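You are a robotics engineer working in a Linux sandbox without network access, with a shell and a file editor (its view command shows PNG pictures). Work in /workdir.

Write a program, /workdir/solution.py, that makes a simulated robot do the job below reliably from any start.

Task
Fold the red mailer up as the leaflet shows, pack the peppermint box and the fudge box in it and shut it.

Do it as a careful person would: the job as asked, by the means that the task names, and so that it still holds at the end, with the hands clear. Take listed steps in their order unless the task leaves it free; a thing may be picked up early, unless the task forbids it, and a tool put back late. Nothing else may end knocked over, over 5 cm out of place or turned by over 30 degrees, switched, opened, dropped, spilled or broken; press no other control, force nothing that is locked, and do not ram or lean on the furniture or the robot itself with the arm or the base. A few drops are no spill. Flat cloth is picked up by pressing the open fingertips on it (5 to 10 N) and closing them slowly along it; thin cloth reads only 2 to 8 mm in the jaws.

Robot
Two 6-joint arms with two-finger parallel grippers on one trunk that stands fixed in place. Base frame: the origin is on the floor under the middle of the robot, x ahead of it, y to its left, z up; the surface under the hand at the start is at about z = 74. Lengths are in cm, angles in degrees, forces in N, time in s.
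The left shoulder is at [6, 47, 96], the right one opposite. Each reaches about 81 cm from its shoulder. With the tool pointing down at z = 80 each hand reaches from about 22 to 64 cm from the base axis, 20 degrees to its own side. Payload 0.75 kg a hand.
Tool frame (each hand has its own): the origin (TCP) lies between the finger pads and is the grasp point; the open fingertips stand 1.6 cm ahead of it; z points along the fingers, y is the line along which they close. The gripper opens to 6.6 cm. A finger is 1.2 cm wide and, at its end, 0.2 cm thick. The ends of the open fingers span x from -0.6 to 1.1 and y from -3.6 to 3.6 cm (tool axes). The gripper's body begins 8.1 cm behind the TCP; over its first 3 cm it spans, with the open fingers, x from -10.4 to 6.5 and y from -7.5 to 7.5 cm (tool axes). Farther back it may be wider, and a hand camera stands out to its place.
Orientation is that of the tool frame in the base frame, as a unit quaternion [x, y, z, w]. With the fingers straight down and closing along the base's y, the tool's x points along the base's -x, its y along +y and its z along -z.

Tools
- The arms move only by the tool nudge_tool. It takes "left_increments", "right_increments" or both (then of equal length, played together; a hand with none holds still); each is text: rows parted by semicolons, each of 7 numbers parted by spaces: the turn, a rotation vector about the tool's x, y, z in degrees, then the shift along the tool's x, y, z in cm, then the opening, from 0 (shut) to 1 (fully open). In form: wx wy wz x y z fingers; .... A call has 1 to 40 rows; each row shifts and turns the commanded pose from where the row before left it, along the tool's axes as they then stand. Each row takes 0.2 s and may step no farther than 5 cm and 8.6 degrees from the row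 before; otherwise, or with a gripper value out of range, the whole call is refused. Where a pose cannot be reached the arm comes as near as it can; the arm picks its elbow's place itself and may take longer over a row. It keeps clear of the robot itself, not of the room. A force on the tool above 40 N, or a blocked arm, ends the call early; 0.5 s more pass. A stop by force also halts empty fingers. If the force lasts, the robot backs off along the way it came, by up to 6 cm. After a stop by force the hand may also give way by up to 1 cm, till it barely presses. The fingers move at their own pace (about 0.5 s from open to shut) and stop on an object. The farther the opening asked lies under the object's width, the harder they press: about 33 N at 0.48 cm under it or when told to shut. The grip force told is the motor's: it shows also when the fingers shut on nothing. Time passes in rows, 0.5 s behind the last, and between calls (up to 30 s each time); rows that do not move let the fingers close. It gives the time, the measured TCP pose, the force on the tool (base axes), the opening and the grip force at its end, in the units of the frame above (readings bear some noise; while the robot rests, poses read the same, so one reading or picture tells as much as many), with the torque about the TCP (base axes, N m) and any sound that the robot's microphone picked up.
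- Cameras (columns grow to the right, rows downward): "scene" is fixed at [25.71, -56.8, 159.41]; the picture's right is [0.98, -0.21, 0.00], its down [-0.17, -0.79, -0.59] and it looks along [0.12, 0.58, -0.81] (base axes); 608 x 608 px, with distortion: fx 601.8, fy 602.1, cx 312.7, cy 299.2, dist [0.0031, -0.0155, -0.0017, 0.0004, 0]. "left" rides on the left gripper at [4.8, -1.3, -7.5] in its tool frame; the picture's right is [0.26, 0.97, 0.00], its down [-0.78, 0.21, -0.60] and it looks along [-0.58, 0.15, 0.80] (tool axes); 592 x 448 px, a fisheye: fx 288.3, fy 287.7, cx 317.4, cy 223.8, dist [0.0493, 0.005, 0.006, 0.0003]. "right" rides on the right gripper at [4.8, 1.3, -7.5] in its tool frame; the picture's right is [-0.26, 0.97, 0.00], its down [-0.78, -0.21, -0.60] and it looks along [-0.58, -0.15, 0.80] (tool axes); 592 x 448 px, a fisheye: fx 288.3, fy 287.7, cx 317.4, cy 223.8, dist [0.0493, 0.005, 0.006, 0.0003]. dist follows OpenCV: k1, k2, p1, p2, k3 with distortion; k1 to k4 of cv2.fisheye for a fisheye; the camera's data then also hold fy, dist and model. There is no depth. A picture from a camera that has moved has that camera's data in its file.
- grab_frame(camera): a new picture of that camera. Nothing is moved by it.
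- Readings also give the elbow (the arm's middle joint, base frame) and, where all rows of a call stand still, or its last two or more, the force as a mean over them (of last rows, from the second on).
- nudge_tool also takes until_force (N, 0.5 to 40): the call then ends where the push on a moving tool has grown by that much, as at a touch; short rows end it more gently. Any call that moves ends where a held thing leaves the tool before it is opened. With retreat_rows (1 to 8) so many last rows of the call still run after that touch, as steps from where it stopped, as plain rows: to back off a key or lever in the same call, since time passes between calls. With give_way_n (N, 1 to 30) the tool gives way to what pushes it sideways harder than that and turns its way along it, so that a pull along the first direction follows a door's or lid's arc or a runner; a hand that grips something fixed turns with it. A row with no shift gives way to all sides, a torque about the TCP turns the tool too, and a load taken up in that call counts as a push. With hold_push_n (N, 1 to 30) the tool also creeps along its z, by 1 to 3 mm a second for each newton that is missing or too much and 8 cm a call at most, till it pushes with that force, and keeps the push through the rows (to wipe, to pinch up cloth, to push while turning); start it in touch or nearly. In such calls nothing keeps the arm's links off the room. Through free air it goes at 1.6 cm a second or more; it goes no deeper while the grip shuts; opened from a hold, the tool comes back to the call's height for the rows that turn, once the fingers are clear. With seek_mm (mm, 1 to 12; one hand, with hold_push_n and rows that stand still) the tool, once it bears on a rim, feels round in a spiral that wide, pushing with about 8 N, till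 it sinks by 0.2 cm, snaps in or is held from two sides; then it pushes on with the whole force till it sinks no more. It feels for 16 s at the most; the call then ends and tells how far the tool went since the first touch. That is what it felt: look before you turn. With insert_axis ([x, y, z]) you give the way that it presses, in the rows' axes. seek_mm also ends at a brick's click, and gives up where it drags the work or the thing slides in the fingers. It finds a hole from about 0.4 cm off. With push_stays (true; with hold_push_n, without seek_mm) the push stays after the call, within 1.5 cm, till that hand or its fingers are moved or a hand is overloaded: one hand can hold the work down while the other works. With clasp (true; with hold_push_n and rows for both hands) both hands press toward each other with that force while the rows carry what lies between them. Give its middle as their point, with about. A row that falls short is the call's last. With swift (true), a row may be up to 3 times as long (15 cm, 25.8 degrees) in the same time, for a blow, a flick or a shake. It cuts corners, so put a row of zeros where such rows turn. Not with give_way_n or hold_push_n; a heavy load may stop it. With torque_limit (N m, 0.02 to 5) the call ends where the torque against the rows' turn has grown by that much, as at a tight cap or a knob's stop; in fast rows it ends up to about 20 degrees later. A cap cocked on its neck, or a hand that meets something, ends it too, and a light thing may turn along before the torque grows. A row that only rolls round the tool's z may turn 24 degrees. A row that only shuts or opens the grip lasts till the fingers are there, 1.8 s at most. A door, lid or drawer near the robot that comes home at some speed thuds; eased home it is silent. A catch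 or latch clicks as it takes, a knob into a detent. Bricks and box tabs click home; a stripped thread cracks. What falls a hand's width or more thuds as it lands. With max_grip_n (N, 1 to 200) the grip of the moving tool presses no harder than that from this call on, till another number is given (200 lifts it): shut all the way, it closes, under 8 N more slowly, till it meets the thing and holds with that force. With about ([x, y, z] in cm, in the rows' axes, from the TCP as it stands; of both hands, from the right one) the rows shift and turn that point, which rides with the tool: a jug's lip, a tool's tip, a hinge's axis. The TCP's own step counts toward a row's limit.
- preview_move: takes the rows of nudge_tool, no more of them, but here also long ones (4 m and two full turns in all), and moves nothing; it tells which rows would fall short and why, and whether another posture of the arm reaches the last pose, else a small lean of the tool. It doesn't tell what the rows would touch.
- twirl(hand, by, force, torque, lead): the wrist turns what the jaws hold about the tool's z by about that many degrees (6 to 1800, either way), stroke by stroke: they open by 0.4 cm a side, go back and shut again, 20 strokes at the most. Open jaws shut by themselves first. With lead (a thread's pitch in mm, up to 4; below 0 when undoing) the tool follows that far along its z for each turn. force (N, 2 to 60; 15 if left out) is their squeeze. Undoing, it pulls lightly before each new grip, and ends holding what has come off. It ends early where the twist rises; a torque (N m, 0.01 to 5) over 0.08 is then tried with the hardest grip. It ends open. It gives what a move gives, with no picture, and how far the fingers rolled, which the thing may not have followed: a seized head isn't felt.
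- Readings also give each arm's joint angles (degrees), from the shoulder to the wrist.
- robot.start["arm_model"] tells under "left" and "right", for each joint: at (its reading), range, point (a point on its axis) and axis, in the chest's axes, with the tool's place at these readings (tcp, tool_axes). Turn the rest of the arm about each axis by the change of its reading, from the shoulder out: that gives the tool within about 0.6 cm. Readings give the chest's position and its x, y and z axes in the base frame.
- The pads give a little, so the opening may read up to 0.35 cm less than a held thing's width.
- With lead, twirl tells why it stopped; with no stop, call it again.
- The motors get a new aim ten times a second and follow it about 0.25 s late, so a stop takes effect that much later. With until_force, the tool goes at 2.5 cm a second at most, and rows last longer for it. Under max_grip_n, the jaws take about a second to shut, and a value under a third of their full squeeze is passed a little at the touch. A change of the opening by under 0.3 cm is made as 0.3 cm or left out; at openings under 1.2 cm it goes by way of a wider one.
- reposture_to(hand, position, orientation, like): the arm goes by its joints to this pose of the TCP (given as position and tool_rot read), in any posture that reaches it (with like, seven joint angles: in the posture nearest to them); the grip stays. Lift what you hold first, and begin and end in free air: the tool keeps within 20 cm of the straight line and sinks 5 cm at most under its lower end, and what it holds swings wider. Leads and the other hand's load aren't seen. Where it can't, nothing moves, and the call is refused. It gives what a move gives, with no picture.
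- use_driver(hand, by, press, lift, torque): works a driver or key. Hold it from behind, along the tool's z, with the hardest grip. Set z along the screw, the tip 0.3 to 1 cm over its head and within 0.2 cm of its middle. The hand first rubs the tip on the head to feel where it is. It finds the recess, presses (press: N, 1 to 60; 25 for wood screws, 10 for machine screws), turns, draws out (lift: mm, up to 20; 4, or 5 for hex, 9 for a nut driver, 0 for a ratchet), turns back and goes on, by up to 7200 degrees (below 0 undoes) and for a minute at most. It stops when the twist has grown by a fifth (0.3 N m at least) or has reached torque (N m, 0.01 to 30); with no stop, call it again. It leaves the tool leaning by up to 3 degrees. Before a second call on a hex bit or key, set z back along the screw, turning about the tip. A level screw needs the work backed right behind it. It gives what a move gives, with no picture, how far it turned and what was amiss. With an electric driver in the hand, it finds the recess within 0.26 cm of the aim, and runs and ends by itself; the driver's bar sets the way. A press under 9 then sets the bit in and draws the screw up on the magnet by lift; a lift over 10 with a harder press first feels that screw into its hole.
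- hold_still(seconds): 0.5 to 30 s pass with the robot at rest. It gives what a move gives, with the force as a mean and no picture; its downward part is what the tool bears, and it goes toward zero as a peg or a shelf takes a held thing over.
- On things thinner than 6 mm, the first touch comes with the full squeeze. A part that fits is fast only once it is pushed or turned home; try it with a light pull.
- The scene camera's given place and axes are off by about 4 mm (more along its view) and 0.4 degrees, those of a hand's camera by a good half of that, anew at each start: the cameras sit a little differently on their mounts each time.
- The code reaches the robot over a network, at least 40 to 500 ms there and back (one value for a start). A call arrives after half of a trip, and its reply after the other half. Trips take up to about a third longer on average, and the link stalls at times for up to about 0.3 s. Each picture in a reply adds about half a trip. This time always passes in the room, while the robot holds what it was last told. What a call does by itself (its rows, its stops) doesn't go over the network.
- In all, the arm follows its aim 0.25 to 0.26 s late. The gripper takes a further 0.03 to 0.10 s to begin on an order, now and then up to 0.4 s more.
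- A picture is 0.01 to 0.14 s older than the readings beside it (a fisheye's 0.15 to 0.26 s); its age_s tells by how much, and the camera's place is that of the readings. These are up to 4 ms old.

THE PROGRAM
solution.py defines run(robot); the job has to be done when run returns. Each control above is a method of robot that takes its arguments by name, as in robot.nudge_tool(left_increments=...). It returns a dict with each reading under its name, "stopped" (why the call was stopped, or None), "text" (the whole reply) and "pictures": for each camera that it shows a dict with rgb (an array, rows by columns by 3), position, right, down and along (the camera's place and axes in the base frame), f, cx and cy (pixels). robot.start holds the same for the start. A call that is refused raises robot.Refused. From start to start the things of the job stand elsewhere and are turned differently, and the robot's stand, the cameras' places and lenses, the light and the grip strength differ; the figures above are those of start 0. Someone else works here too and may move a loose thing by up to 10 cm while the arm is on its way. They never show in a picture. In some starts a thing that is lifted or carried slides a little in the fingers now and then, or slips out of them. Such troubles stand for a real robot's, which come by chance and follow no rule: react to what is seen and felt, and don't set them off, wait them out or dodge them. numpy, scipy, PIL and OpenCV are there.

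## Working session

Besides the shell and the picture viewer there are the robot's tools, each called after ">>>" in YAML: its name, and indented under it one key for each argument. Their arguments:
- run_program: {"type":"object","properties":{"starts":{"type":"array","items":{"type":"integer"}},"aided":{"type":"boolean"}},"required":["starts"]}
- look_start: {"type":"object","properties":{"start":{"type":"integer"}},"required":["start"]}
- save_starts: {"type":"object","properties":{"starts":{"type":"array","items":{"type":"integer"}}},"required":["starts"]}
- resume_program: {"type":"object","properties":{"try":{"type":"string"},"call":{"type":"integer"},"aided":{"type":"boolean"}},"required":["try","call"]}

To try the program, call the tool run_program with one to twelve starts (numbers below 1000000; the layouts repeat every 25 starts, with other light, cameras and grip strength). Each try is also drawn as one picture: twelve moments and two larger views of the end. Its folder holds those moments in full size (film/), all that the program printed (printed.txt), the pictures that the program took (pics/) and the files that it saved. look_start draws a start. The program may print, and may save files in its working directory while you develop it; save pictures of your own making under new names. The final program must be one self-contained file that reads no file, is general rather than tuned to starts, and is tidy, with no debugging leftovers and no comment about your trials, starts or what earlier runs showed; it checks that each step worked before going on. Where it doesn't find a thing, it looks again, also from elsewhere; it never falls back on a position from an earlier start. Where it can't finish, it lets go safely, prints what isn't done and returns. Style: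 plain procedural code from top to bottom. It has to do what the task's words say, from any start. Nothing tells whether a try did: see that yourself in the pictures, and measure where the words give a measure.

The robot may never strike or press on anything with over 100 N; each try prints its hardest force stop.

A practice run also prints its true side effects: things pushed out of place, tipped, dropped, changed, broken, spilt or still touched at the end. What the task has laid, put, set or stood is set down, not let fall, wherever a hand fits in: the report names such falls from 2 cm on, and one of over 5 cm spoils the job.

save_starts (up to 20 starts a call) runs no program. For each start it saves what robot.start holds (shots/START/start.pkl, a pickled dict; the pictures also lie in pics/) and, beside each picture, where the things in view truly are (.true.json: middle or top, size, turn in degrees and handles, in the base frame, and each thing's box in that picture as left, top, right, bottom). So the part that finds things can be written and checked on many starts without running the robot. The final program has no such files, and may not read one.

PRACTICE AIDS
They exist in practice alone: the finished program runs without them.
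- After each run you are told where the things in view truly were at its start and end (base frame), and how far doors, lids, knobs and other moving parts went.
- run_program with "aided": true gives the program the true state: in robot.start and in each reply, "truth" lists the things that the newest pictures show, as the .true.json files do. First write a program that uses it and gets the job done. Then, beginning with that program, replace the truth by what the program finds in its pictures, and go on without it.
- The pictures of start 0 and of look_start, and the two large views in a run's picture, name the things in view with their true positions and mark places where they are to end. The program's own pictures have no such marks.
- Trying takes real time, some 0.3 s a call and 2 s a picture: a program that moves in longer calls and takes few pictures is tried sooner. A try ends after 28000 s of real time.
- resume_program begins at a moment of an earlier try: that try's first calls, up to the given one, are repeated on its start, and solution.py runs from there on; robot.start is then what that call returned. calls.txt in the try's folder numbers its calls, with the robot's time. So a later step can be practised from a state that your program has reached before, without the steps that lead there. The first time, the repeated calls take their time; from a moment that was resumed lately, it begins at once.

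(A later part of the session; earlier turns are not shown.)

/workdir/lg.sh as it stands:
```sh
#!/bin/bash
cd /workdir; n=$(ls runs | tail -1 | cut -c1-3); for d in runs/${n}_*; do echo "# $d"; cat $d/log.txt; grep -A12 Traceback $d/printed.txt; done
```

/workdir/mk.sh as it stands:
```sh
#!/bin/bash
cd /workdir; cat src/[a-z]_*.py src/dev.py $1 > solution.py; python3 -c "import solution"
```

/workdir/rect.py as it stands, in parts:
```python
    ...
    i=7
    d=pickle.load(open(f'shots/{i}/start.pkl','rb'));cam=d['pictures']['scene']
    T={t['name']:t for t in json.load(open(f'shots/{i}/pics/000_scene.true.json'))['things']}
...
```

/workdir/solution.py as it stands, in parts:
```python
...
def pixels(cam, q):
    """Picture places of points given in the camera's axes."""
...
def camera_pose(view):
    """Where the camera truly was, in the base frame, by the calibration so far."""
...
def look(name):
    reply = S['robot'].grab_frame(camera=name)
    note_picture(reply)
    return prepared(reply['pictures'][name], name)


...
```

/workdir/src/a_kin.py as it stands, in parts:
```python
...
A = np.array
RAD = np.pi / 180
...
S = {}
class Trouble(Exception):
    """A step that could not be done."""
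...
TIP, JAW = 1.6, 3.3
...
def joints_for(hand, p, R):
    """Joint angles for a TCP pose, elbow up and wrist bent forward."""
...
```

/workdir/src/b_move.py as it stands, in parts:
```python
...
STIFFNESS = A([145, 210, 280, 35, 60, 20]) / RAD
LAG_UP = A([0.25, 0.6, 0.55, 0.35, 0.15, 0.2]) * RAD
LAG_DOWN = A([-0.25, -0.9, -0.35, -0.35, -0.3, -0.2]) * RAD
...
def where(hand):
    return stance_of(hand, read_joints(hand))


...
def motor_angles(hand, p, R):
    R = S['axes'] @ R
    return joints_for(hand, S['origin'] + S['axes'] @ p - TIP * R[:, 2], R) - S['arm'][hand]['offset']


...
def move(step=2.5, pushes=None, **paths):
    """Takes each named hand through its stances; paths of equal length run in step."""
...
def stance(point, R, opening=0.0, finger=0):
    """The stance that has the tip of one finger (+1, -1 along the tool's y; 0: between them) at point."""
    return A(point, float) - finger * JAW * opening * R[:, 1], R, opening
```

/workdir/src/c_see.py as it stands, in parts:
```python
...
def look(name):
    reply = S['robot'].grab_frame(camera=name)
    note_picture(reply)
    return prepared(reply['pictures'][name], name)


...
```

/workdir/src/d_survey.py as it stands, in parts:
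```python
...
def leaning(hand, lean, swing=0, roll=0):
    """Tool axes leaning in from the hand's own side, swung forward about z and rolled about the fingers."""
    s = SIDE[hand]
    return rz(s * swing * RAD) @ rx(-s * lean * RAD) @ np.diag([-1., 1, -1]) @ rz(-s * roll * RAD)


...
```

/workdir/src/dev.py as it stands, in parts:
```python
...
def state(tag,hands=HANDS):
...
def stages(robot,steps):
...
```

```bash
cd /workdir; sed -i 's/^STIFFNESS = .*/STIFFNESS = A([280, 430, 700, 90, 180, 50]) \/ RAD/; s/^LAG_UP = .*/LAG_UP = A([0.2, 0.7, 0.5, 0.2, 0.25, 0.2]) * RAD/; s/^LAG_DOWN = .*/LAG_DOWN = A([-0.2, -1.15, -0.55, -0.3, -0.28, -0.15]) * RAD/' src/b_move.py
python3 - <<'E'
s=open('/workdir/src/b_move.py').read()
s=s.replace("""    return joints_for(hand, S['origin'] + S['axes'] @ p - TIP * R[:, 2], R) - S['arm'][hand]['offset']
""","""    q = joints_for(hand, S['origin'] + S['axes'] @ p - TIP * R[:, 2], R) - S['arm'][hand]['offset']
    if np.any(q < LOWEST) or np.any(q > HIGHEST):
        raise Trouble('the %s arm cannot take a posture: %s' % (hand, np.round(q / RAD)))
    return q
""").replace("LAG_UP =","LOWEST, HIGHEST = A([-170, -100, 5, -170, 7, -170]) * RAD, A([170, 68, 172, 170, 122, 170]) * RAD\nLAG_UP =",1)
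open('/workdir/src/b_move.py','w').write(s)
E
cat > exp.py <<'E'
def test():
    RL=leaning('left',20); RR=leaning('right',40,-10)
    L=lambda v,z: stance([0,v,z],RL,0.5,1)
    move(left=L(23.6,1.5),right=stance([0,2,1.8],RR)); look('scene')
    move(left=L(23.6,0.6),right=stance([0,2,1.0],RR),step=0.3); state('over')
    move(left=L(23.6,0.0),right=stance([0,2,0.4],RR),step=0.1); state('down')
    move(right=where('right'),pushes={'right':[0,0,-10]},step=0.05); state('hold')
    move(left=L(23.0,0.08),pushes={'left':[0,-3,0]},step=0.15); state('press')
    move(left=L(22.9,0.08),pushes={'left':[0,-8,0]},step=0.03); state('press')
    for aa in ((5,10,15,20,25),(30,35,40,45),(50,55,60)):
        a=aa[-1]
        move(left=[L(16.0+6.8*np.cos(a*RAD),6.8*np.sin(a*RAD)) for a in aa],step=0.7); state(f'arc{a}')
    look('left');look('scene')
    move(left=L(23,7),pushes={'left':[0,0,0]},step=0.5); state('rel')
    move(left=[L(25,1),L(20,1)],step=1); state('under')
    for v,z in ((17,2),(14,3),(12,4),(10,4),(12,4),(14,4),(17,3),(20,2)):
        move(left=L(v,z),step=1); state(f'v{v}',['left'])
        if v==10: look('scene')
    for i in range(2):
        S['reading'].update(S['robot'].hold_still(seconds=10)); state('wait',[])
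def run(robot): stages(robot,[survey,test])
E
./mk.sh exp.py
```

```text
(no output)
```

>>> resume_program:
  try: "008_start7"
  call: 23
  aided: true

```text
start 7: the program ran to its end; ended at 86 s after 26 calls; force stops 1, the hardest at 40 N; side effects: post box is still touched; post box left inner is still touched; picture: runs/012_start7/film.png
truly, at the start (base frame, cm): red mailer middle [35.3, -4.2, 74.1], turned -81.0 degrees; peppermint box middle [45.3, 26.8, 74.8], turned -57.0 degrees; red mailer inside top [35.7, -4.2, 74.3], turned -81.0 degrees; fudge box middle [53.4, -30.3, 74.9], turned 10.0 degrees; red mailer right wall top middle [38.0, -20.5, 74.1], turned to 0.0 degrees (shut 90.0, open 0.0); red mailer right inner wall middle [38.6, -23.9, 74.1], turned to 0.0 degrees (shut 90.0, open 0.0); red mailer right outer wall middle [37.4, -17.1, 74.1], turned to -0.0 degrees (shut 90.0, open 0.0); red mailer right front ear middle [28.7, -17.5, 74.1], turned to -0.0 degrees (shut 90.0, open 0.0); red mailer right back ear middle [45.8, -14.7, 74.1], turned to 0.0 degrees (shut 90.0, open 0.0); red mailer left front ear middle [24.8, 6.2, 74.1], turned to -0.0 degrees (shut 90.0, open 0.0); red mailer left wall top middle [32.6, 12.0, 74.1], turned to 0.0 degrees (shut 90.0, open 0.0); red mailer left outer wall middle [33.2, 8.6, 74.1], turned to -0.0 degrees (shut 90.0, open 0.0); red mailer left inner wall middle [32.0, 15.4, 74.1], turned to 0.0 degrees (shut 90.0, open 0.0); red mailer front wall middle [26.6, -5.7, 74.1], turned to 0.0 degrees (shut 90.0, open 0.0); red mailer left back ear middle [41.9, 9.0, 74.1], turned to 0.0 degrees (shut 90.0, open 0.0); red mailer back wall middle [44.0, -2.8, 74.1], turned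 to -0.0 degrees (shut 90.0, open 0.0)
truly, at the end (base frame, cm): red mailer middle [36.3, -6.2, 74.1], turned -80.0 degrees; peppermint box middle [45.3, 26.8, 74.8], turned -57.0 degrees; red mailer inside top [36.7, -6.2, 74.3], turned -80.0 degrees; fudge box middle [53.4, -30.3, 74.9], turned 10.0 degrees; red mailer left inner wall middle [33.2, 12.0, 77.0], turned to 15.1 degrees (shut 90.0, open 0.0); red mailer left wall top middle [33.6, 9.9, 74.4], turned to 37.6 degrees (shut 90.0, open 0.0); red mailer back wall middle [45.0, -4.8, 74.2], turned to 0.0 degrees (shut 90.0, open 0.0); red mailer left outer wall middle [34.1, 6.6, 74.1], turned to -0.0 degrees (shut 90.0, open 0.0); red mailer front wall middle [27.7, -7.7, 74.2], turned to 0.4 degrees (shut 90.0, open 0.0); red mailer left back ear middle [42.8, 7.0, 74.2], turned to 0.0 degrees (shut 90.0, open 0.0); red mailer left front ear middle [25.8, 4.1, 74.2], turned to -0.0 degrees (shut 90.0, open 0.0); red mailer right outer wall middle [38.5, -19.1, 74.2], turned to 0.1 degrees (shut 90.0, open 0.0); red mailer right back ear middle [46.9, -16.6, 74.2], turned to 0.2 degrees (shut 90.0, open 0.0); red mailer lid middle [53.5, -3.3, 74.2], turned to -0.1 degrees (shut 90.0, open 0.0); red mailer right front ear middle [29.8, -19.5, 74.2], turned to 0.3 degrees (shut 90.0, open 0.0); red mailer left lid wing middle [51.7, 7.6, 74.2], turned to 0.0 degrees (shut 90.0, open 0.0)
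truly, parts that move: red mailer right wall top turns from 90 (shut) to 0 (open) degrees: 0 at the start, -0.1 to 0 on the way, -0.1 at the end; red mailer right inner wall turns from 90 (shut) to 0 (open) degrees: 0 at the start, 0 to 0 on the way, 0 at the end; red mailer right outer wall turns from 90 (shut) to 0 (open) degrees: -0 at the start, -0 to 0.2 on the way, 0.1 at the end; red mailer right front ear turns from 90 (shut) to 0 (open) degrees: -0 at the start, -0 to 0.3 on the way, 0.3 at the end; red mailer right back ear turns from 90 (shut) to 0 (open) degrees: 0 at the start, 0 to 0.3 on the way, 0.2 at the end; red mailer left front ear turns from 90 (shut) to 0 (open) degrees: -0 at the start, -0 to -0 on the way, -0 at the end; red mailer left wall top turns from 90 (shut) to 0 (open) degrees: 0 at the start, -1.2 to 110.2 on the way, 37.6 at the end; red mailer left outer wall turns from 90 (shut) to 0 (open) degrees: -0 at the start, -0 to 9.9 on the way, -0 at the end
```

```bash
cd /workdir; ./lg.sh
```

```text
# runs/012_start7
over M(0.1,-0.1,0.1,y-0,t0) |l -0.2,22.0,1.2 e-0.2,-0.1,0.0 f6 |r 0.1,2.1,0.9 e0.1,0.1,-0.1 f16 
down M(0.1,-0.0,0.1,y-0,t0) |l -0.2,22.0,0.7 e-0.2,-0.1,0.2 f14 |r 0.2,2.2,0.5 e0.2,0.2,0.1 f17 
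hold M(0.2,-0.1,0.1,y-0,t0) |l -0.2,22.0,0.7 e-0.2,-0.1,0.2 f15 |r 0.3,2.2,0.5 e0.1,0.0,-0.0 f22 
press M(0.2,-0.1,0.1,y-0,t0) |l -0.0,21.6,0.7 e-0.0,0.1,0.1 f23 |r 0.3,2.2,0.5 e0.1,0.0,-0.0 f22 
press M(0.2,-0.2,0.1,y-0,t0) |l -0.0,21.4,0.8 e-0.0,0.1,0.1 f25 |r 0.3,2.2,0.5 e0.1,-0.0,-0.0 f22 
arc25 M(0.2,-0.2,0.1,y-0,t0) li=13 lt=11 |l -0.0,20.8,3.4 e-0.0,0.2,-0.0 f18 |r 0.3,2.1,0.5 e0.1,-0.0,-0.0 f20 
arc45 M(0.2,-0.2,0.1,y-0,t0) li=48 lt=12 |l 0.0,18.5,6.2 e0.0,-0.7,0.8 f10 |r 0.3,2.1,0.5 e0.1,-0.0,-0.0 f20 
arc60 M(0.3,-0.2,0.1,y-0,t0) li=21 lt=-1 |l -0.1,17.0,7.3 e-0.1,-0.8,0.9 f14 |r 0.3,2.1,0.5 e0.1,-0.0,-0.0 f19 
rel M(0.3,-0.2,0.1,y-0,t0) li=21 lt=-1 |l -0.1,21.3,7.7 e-0.1,-0.2,0.1 f15 |r 0.4,2.2,0.5 e0.1,-0.0,-0.0 f18 
under M(0.3,-0.2,0.1,y-0,t0) li=33 lo=3 lt=5 |l 0.0,18.4,1.6 e0.0,-0.0,-0.0 f15 |r 0.4,2.2,0.5 e0.1,-0.0,-0.0 f18 
v17 M(0.3,-0.2,0.1,y-0,t0) li=51 lo=6 lt=12 |l 0.1,15.8,2.4 e0.1,0.4,-0.2 f20 
v14 M(0.4,-0.7,0.1,y-0,t0) li=18 lo=3 lt=97 |l 0.2,13.6,2.8 e0.2,1.2,-0.8 f26 
v12 M(0.6,-1.8,0.1,y1,t0) li=8 lo=10 lt=110 |l 0.4,11.7,3.8 e0.4,1.2,-0.8 f29 
stop stopped in row 2 (right hand): the force on the tool passed its limit at 40 N (the readings are from after the stop); the commanded pose is now the measured one
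v10 M(0.7,-2.4,0.1,y1,t0) li=38 lt=97 |l 0.5,10.9,3.1 e0.0,0.0,0.0 f16 
v12 M(0.7,-2.4,0.1,y1,t0) li=35 lo=4 lt=85 |l 0.1,10.7,4.9 e0.1,0.3,0.3 f17 
v14 M(0.7,-2.4,0.1,y1,t0) li=30 lt=67 |l 0.1,12.6,5.0 e0.1,0.2,0.4 f17 
v17 M(0.7,-2.4,0.1,y1,t0) li=26 lt=60 |l 0.2,15.5,4.1 e0.2,0.0,0.5 f17 
v20 M(0.7,-2.4,0.1,y1,t0) li=15 lt=37 |l 0.1,18.4,3.1 e0.1,-0.0,0.6 f17 
wait M(0.7,-2.4,0.1,y1,t0) li=15 lt=37 
wait M(0.8,-2.3,0.1,y1,t0) li=15 lt=38 
== test done, call 49, t=86 M(0.8,-2.3,0.1,y1,t0) li=15 lt=38 |l 0.1,18.6,3.4 e0.1,0.1,0.8 f7 |r 0.8,1.8,0.6 e0.0,0.0,0.0 f0 
```

View /workdir/runs/012_start7/film.png

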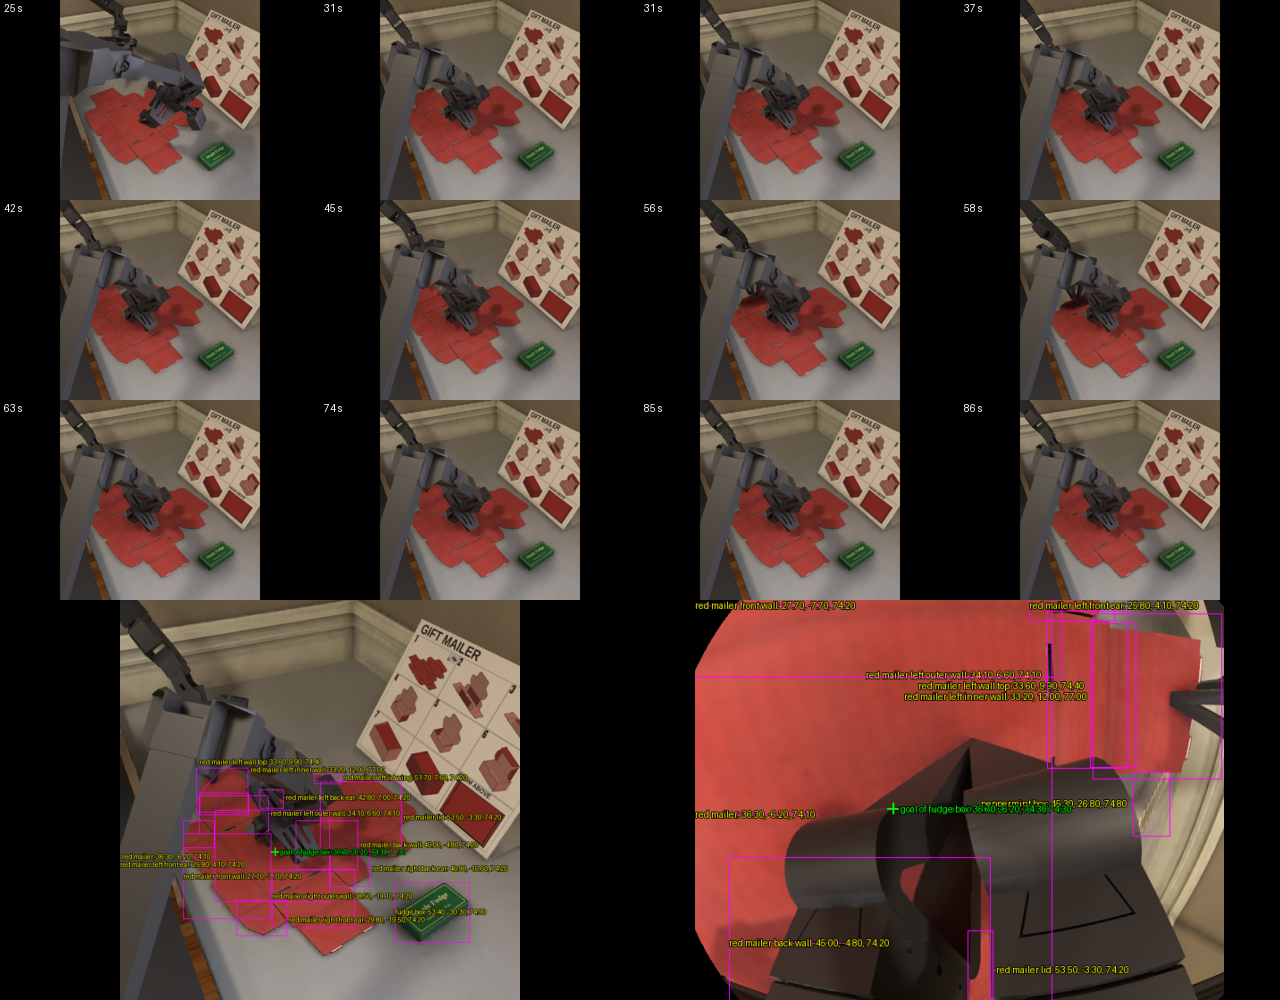

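```bash
cd /workdir
cat > t.py <<'E'
from solution import *
ims=[]
for i in (1,4,7,9,12,13,17,18,20,23):
    cam=pickle.load(open(f'shots/{i}/start.pkl','rb'))['pictures']['scene']; cam['name']='scene'; p,R=camera_pose(cam); s=3
    X,Y=np.meshgrid(np.arange(100,0,-1/s),np.arange(60,-60,-1/s),indexing='ij')
    uv=pixels(cam,(np.stack([X,Y,74+0*X],-1)-p)@R).astype(np.float32)
    im=cv2.remap(cam['rgb'][...,::-1],uv[...,0],uv[...,1],cv2.INTER_LINEAR)
    for x in (10,20,60,70,80): cv2.line(im,(0,(100-x)*s),(360,(100-x)*s),(0,255,0)); cv2.putText(im,str(x),(0,(100-x)*s),0,.4,(0,255,255))
    cv2.putText(im,f'{i} {p.round()}',(30,12),0,.45,(0,255,255)); ims.append(im)
cv2.imwrite('pics/t.png',np.vstack([np.hstack(ims[:5]),np.hstack(ims[5:])]))
E
python3 t.py
```

```text
(no output)
```

View /workdir/pics/t.png

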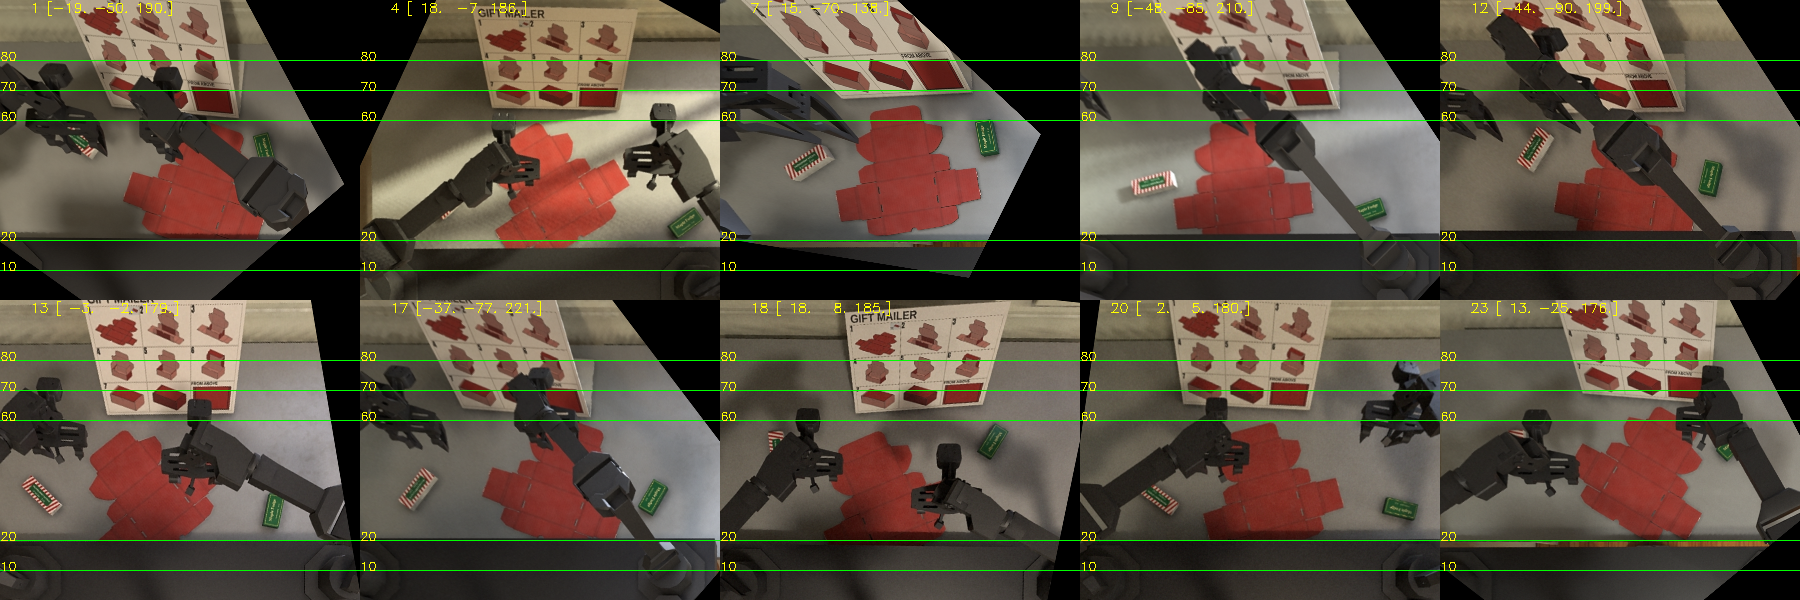

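```bash
cd /workdir && ls -la . src runs && cat mk.sh lg.sh
```

```text
.:
total 1296
drwxr-xr-x  8 agent agent    4096 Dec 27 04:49 .
drwxr-xr-x 22 root  root     4096 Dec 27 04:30 ..
-rw-r--r--  1 agent agent    1223 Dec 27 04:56 exp.py
-rw-r--r--  1 agent agent 1233347 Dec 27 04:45 fits.pkl
-rw-r--r--  1 agent agent    1568 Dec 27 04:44 kin.py
-rwxr-xr-x  1 agent agent     156 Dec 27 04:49 lg.sh
-rwxr-xr-x  1 agent agent     102 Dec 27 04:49 mk.sh
drwxr-xr-x  2 agent agent    4096 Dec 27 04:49 old
drwxr-xr-x  2 agent agent    4096 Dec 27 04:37 pics
-rw-r--r--  1 agent agent    1589 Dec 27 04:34 rect.py
drwxr-xr-x 13 agent agent    4096 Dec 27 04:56 runs
drwxr-xr-x 27 agent agent    4096 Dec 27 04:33 shots
-rw-r--r--  1 agent agent   22409 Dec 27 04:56 solution.py
drwxr-xr-x  2 agent agent    4096 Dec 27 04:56 src
drwxr-xr-x  3 agent agent    4096 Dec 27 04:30 start0
-rw-r--r--  1 agent agent     715 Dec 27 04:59 t.py
-rw-r--r--  1 agent agent    3572 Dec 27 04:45 vis.py

runs:
total 52
drwxr-xr-x 13 agent agent 4096 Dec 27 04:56 .
drwxr-xr-x  8 agent agent 4096 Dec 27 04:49 ..
drwxr-xr-x  4 agent agent 4096 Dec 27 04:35 003_start0
drwxr-xr-x  4 agent agent 4096 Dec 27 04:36 004_start7
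drwxr-xr-x  4 agent agent 4096 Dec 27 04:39 005_start7
drwxr-xr-x  4 agent agent 4096 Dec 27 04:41 006_start7
drwxr-xr-x  4 agent agent 4096 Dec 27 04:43 007_start0
drwxr-xr-x  4 agent agent 4096 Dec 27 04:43 007_start7
drwxr-xr-x  4 agent agent 4096 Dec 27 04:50 008_start7
drwxr-xr-x  4 agent agent 4096 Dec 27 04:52 009_start7
drwxr-xr-x  4 agent agent 4096 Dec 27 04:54 010_start7
drwxr-xr-x  3 agent agent 4096 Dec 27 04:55 011_start7
drwxr-xr-x  4 agent agent 4096 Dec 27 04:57 012_start7

src:
total 40
drwxr-xr-x 2 agent agent 4096 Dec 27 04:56 .
drwxr-xr-x 8 agent agent 4096 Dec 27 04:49 ..
-rw-r--r-- 1 agent agent 2373 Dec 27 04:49 a_kin.py
-rw-r--r-- 1 agent agent 5915 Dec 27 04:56 b_move.py
-rw-r--r-- 1 agent agent 8823 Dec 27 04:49 c_see.py
-rw-r--r-- 1 agent agent 1630 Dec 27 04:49 d_survey.py
-rw-r--r-- 1 agent agent 2445 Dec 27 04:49 dev.py
#!/bin/bash
cd /workdir; cat src/[a-z]_*.py src/dev.py $1 > solution.py; python3 -c "import solution"
#!/bin/bash
cd /workdir; n=$(ls runs | tail -1 | cut -c1-3); for d in runs/${n}_*; do echo "# $d"; cat $d/log.txt; grep -A12 Traceback $d/printed.txt; done
```

```bash
cd /workdir && cat src/a_kin.py src/b_move.py src/dev.py src/d_survey.py
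```

```text
import cv2
import numpy as np
from scipy.ndimage import map_coordinates
from scipy.spatial.transform import Rotation as Rot

A = np.array
RAD = np.pi / 180
HANDS = ('left', 'right')
SIDE = {'left': 1, 'right': -1}
S = {}


class Trouble(Exception):
    """A step that could not be done."""


# ---------------------------------------------------------------- arm geometry
UPPER, FORE, WRIST, BEND = 30.594, 30.0, 19.95, np.arctan2(6, 30)
TIP, JAW = 1.6, 3.3


def unit(v):
    return A(v, float) / np.linalg.norm(v)


def rx(a):
    return A([[1, 0, 0], [0, np.cos(a), -np.sin(a)], [0, np.sin(a), np.cos(a)]])


def ry(a):
    return A([[np.cos(a), 0, np.sin(a)], [0, 1, 0], [-np.sin(a), 0, np.cos(a)]])


def rz(a):
    return A([[np.cos(a), -np.sin(a), 0], [np.sin(a), np.cos(a), 0], [0, 0, 1]])


def turn_of(R):
    return Rot.from_matrix(R).as_rotvec()


def turned(w):
    return Rot.from_rotvec(w).as_matrix()


def chain(hand, q):
    """TCP, tool axes, and a point and the axis of each joint."""
    s, shoulder = SIDE[hand], S['shoulder'][hand]
    R1 = rz(-s * q[0])
    elbow = shoulder + UPPER * (R1 @ ry(q[1] + BEND))[:, 2]
    R3 = R1 @ ry(q[1] + q[2])
    wrist = elbow + FORE * R3[:, 2]
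    R4 = R3 @ rz(-s * q[3])
    R = R4 @ ry(q[4]) @ rz(-s * q[5])
    points = A([shoulder, shoulder, elbow, wrist, wrist, wrist])
    axes = A([[0, 0, -s], R1[:, 1], R1[:, 1], -s * R3[:, 2], R4[:, 1], -s * R[:, 2]])
    return wrist + WRIST * R[:, 2], R, points, axes


def jacobian(hand, q, point):
    points, axes = chain(hand, q)[2:]
    return np.vstack([np.cross(axes, point - points).T, axes.T])


def joints_for(hand, p, R):
    """Joint angles for a TCP pose, elbow up and wrist bent forward."""
    s = SIDE[hand]
    w = p - WRIST * R[:, 2] - S['shoulder'][hand]
    d = np.linalg.norm(w)
    if d > UPPER + FORE - 0.2:
        raise Trouble('a place is out of reach of the %s hand' % hand)
    swing, slope = np.arctan2(w[1], w[0]), np.arctan2(np.hypot(w[0], w[1]), w[2])
    upper = slope - np.arccos((UPPER ** 2 + d * d - FORE ** 2) / (2 * UPPER * d))
    fore = slope + np.arccos((FORE ** 2 + d * d - UPPER ** 2) / (2 * FORE * d))
    W = (rz(swing) @ ry(fore)).T @ R
    return A([-s * swing, upper - BEND, fore - upper + BEND, -s * np.arctan2(W[1, 2], W[0, 2]),
              np.arccos(np.clip(W[2, 2], -1, 1)), -s * np.arctan2(W[2, 1], -W[2, 0])])


# ---------------------------------------------------------------- moving
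# A stance is (point between the fingertips, tool axes, opening) in the mailer's frame:
# origin under the middle of its floor, u toward the lid, v to the left, z up.
STIFFNESS = A([280, 430, 700, 90, 180, 50]) / RAD
LOWEST, HIGHEST = A([-170, -100, 5, -170, 7, -170]) * RAD, A([170, 68, 172, 170, 122, 170]) * RAD
LAG_UP = A([0.2, 0.7, 0.5, 0.2, 0.25, 0.2]) * RAD
LAG_DOWN = A([-0.2, -1.15, -0.55, -0.3, -0.28, -0.15]) * RAD


def read_pose(hand):
    r = S['reading']
    return A(r[hand + '_position'], float), Rot.from_quat(r[hand + '_tool_rot']).as_matrix()


def read_joints(hand):
    return joints_for(hand, *read_pose(hand))


def set_up(robot):
    start = robot.start
    S.update(robot=robot, reading=dict(start), origin=A([0., 0, 74]), axes=np.eye(3), shoulder={}, arm={})
    for hand in HANDS:
        S['shoulder'][hand] = A(start['arm_model'][hand]['point'][1]) + np.round(start['chest position'], 1)
        S['arm'][hand] = dict(offset=np.zeros(6), mount=np.zeros(6), up=LAG_UP.copy(), down=LAG_DOWN.copy(),
                              opening=1.0)
    take_readings_as_aim()


def take_readings_as_aim():
    for hand in HANDS:
        S['arm'][hand].update(sent=read_pose(hand), aim=read_joints(hand), way=np.zeros(6), push=np.zeros(3),
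                              trim=np.zeros(6))


def stance_of(hand, q):
    p, R = chain(hand, q + S['arm'][hand]['offset'])[:2]
    return S['axes'].T @ (p + TIP * R[:, 2] - S['origin']), S['axes'].T @ R, S['arm'][hand]['opening']


def where(hand):
    return stance_of(hand, read_joints(hand))


def aimed(hand):
    return stance_of(hand, S['arm'][hand]['aim'])


def motor_angles(hand, p, R):
    R = S['axes'] @ R
    q = joints_for(hand, S['origin'] + S['axes'] @ p - TIP * R[:, 2], R) - S['arm'][hand]['offset']
    if np.any(q < LOWEST) or np.any(q > HIGHEST):
        raise Trouble('the %s arm cannot take a posture: %s' % (hand, np.round(q / RAD)))
    return q


def row_to(hand, q, opening, push):
    """The row that takes the joints to q, led by their friction and by the wanted push."""
    arm = S['arm'][hand]
    p, R = chain(hand, q)[:2]
    bend = jacobian(hand, q, p + TIP * R[:, 2])[:3].T @ (S['axes'] @ push) / STIFFNESS
    arm['way'] = np.clip(arm['way'] + (q - arm['aim']) / (0.06 * RAD), -1, 1)
    lead = arm['down'] + (arm['up'] - arm['down']) * (arm['way'] + 1) / 2
    p, R = chain(hand, q + lead + bend + arm['trim'])[:2]
    p0, R0 = arm['sent']
    w, d = turn_of(R0.T @ R), R0.T @ (p - p0)
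    w, d = w / max(1, np.linalg.norm(w) / (8.4 * RAD)), d / max(1, np.linalg.norm(d) / 4.9)
    arm.update(sent=(p0 + R0 @ d, R0 @ turned(w)), aim=q, opening=opening, push=push)
    return ' '.join('%.4f' % x for x in (*w / RAD, *d, opening))


def send(rows, **options):
    """Plays rows; False if the robot stopped short."""
    count = len(next(iter(rows.values())))
    for first in range(0, count, 40):
        reply = S['robot'].nudge_tool(**{hand + '_increments': ';'.join(rows[hand][first:first + 40])
                                         for hand in rows}, **options)
        S['reading'].update(reply)
        if reply['stopped'] or 'out of reach' in reply['text']:
            note('stop', reply['stopped'] or [k for k in reply if 'reach' in k])
            take_readings_as_aim()
            return False
    return True


def move(step=2.5, pushes=None, **paths):
    """Takes each named hand through its stances; paths of equal length run in step."""
    paths = {hand: [aimed(hand)] + (path if isinstance(path, list) else [path]) for hand, path in paths.items()}
    legs = max(len(path) for path in paths.values())
    rows = {hand: [] for hand in paths}
    for leg in range(1, legs):
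        ends = {hand: (path[min(leg, len(path)) - 1], path[min(leg, len(path) - 1)]) for hand, path in paths.items()}
        n = int(np.ceil(max(max(np.linalg.norm(b[0] - a[0]) / step, np.linalg.norm(turn_of(a[1].T @ b[1])) / (6 * RAD),
                                0.5) for a, b in ends.values()) - 1e-6))
        for hand, (a, b) in ends.items():
            before = S['arm'][hand]['push']
            after = A((pushes or {}).get(hand, before), float)
            for t in np.arange(1, n + 1) / n:
                q = motor_angles(hand, a[0] + t * (b[0] - a[0]), a[1] @ turned(t * turn_of(a[1].T @ b[1])))
                rows[hand].append(row_to(hand, q, a[2] + t * (b[2] - a[2]), before + t * (after - before)))
    return send(rows)


def settle(*hands, within=0.08, tries=3):
    """In free air: relearns each joint's lag and closes what is left of the way."""
    for attempt in range(tries + 1):
        rows = {}
        for hand in hands:
            arm, q = S['arm'][hand], read_joints(hand)
            miss = arm['aim'] - q
            lag = joints_for(hand, *arm['sent']) - q
            arm['up'] = np.where(arm['way'] > 0.99, arm['up'] + np.clip(lag - arm['up'], -0.01, 0.01) * 0.8, arm['up'])
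            arm['down'] = np.where(arm['way'] < -0.99, arm['down'] + np.clip(lag - arm['down'], -0.01, 0.01) * 0.8,
                                   arm['down'])
            if np.linalg.norm(where(hand)[0] - aimed(hand)[0]) > within and attempt < tries:
                arm['way'] = np.where(np.abs(miss) > 0.04 * RAD, np.sign(miss), arm['way'] * 0.9)
                rows[hand] = [row_to(hand, arm['aim'], arm['opening'], arm['push'])]
        if not rows:
            return
        send(rows)


def tool(z, y):
    """Tool axes with the fingers along z, closing as nearly along y as can be."""
    z = unit(z)
    y = unit(A(y) - z * (A(y) @ z))
    return np.stack([np.cross(y, z), y, z], 1)


def stance(point, R, opening=0.0, finger=0):
    """The stance that has the tip of one finger (+1, -1 along the tool's y; 0: between them) at point."""
    return A(point, float) - finger * JAW * opening * R[:, 1], R, opening


import os, pickle, glob, time
SH={'red mailer front wall':'F','red mailer back wall':'B','red mailer lid':'L','red mailer tuck flap':'T'}
for s_,a_ in(('left','l'),('right','r')):
    for n_,b_ in (('front ear','fe'),('back ear','be'),('outer wall','o'),('wall top','t'),('inner wall','i'),('lid wing','w')): SH[f'red mailer {s_} {n_}']=a_+b_
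np.set_printoptions(precision=2,suppress=True,linewidth=200)
def note(*a):
    with open('log.txt','a') as f: print(*a,file=f)
def note_picture(reply):
    if 'truth' in reply: S['reading']['truth']=reply['truth']
def state(tag,hands=HANDS):
    s=''
    for t in sorted(S['reading'].get('truth',[]),key=lambda t:SH.get(t['name'],'')):
        if t['name']=='red mailer':
            p=S['axes'].T@(A(t['centre'])-S['origin']); s=f"M({p[0]:.1f},{p[1]:.1f},{p[2]:.1f},y{t['yaw']+90-mailer_place()[2]/RAD:.0f},t{t['tilt']:.0f}) "+s
        elif t['name'] in SH and abs(t['now'])>0.9: s+=f"{SH[t['name']]}={t['now']:.0f} "
    for h in hands:
        p=where(h)[0]; e=p-aimed(h)[0]; f=S['axes'].T@A(S['reading'][h+'_wrist_force'])
        s+=f"|{h[0]} {p[0]:.1f},{p[1]:.1f},{p[2]:.1f} e{e[0]:.1f},{e[1]:.1f},{e[2]:.1f} f{np.linalg.norm(f):.0f} "
        if S['arm'][h]['opening']<0.05 and S['reading'][h+'_width']>0.05: s+=f"w{S['reading'][h+'_width']:.2f} "
    note(tag,s)
class Counter:
    def __init__(self,robot,n): self.r=robot; self.n=n; self.start=robot.start; self.Refused=robot.Refused
    def __getattr__(self,k):
        def f(**kw):
            self.n+=1; return getattr(self.r,k)(**kw)
        return f
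def stages(robot,steps):
    first=0
    if robot.start['clock']>0:
        for f in sorted(glob.glob('/workdir/runs/*/ck_%.1f.pkl'%robot.start['clock']))[::-1]:
            d=pickle.load(open(f,'rb'))
            if np.allclose(d['S']['reading']['left_position'],robot.start['left_position'],atol=0.06): break
        else: raise SystemExit('no checkpoint')
        S.update(d['S']); S['robot']=Counter(robot,d['n']); first=[s.__name__ for s in steps].index(d['name'])+1
    else: set_up(Counter(robot,0))
    for s in steps[first:]:
        s()
        S['reading'].update(S['robot'].hold_still(seconds=0.5)); S['reading'].pop('pictures',None)
        pickle.dump(dict(S={k:v for k,v in S.items() if k!='robot'},n=S['robot'].n,name=s.__name__),open('ck_%.1f.pkl'%S['reading']['clock'],'wb'))
        state('== %s done, call %d, t=%.0f'%(s.__name__,S['robot'].n,S['reading']['clock']))
# ---------------------------------------------------------------- finding the mailer
def leaning(hand, lean, swing=0, roll=0):
    """Tool axes leaning in from the hand's own side, swung forward about z and rolled about the fingers."""
    s = SIDE[hand]
    return rz(s * swing * RAD) @ rx(-s * lean * RAD) @ np.diag([-1., 1, -1]) @ rz(-s * roll * RAD)


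def survey():
    views = [prepared(picture, name) for name, picture in S['robot'].start['pictures'].items()]
    note('find', find_blank(views), mailer_place())
    views = []
    for u, v, z, lean, swing, roll in ((0, 13, 22, 15, 0, 0), (6, 12, 12, 25, 25, 40), (-2, 14, 9, 20, -10, 90),
                                       (2, 18, 8, 45, -25, 30), (9, 16, 10, 20, 0, -25), (0, 10, 11, 15, 60, 0),
                                       (1, 14, 14, 40, -30, 80)):
        centre = S['axes'] @ [u, 0, 0]
        move(**{hand: stance(S['axes'].T @ (centre + [0, SIDE[hand] * v, z]), S['axes'].T @ leaning(hand, lean, swing, roll), 1)
                for hand in HANDS}, step=3.5)
        state('survey')
        settle(*HANDS, tries=0)
        for hand in HANDS:
            view = look(hand)
            ok = match_outline(view)
            note(hand, ok, len(view.get('matches', [[]])[0]), read_joints(hand) / RAD)
            if ok:
                views.append(view)
    view = look('scene')
    if match_outline(view):
        views.append(view)
    note('calibrated', calibrate([(mailer_place(), views)]), mailer_place() / [1, 1, RAD], [(S['arm'][h]['offset'] / RAD, S['arm'][h]['mount'][:3], S['arm'][h]['up'] / RAD, S['arm'][h]['down'] / RAD) for h in HANDS])
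```

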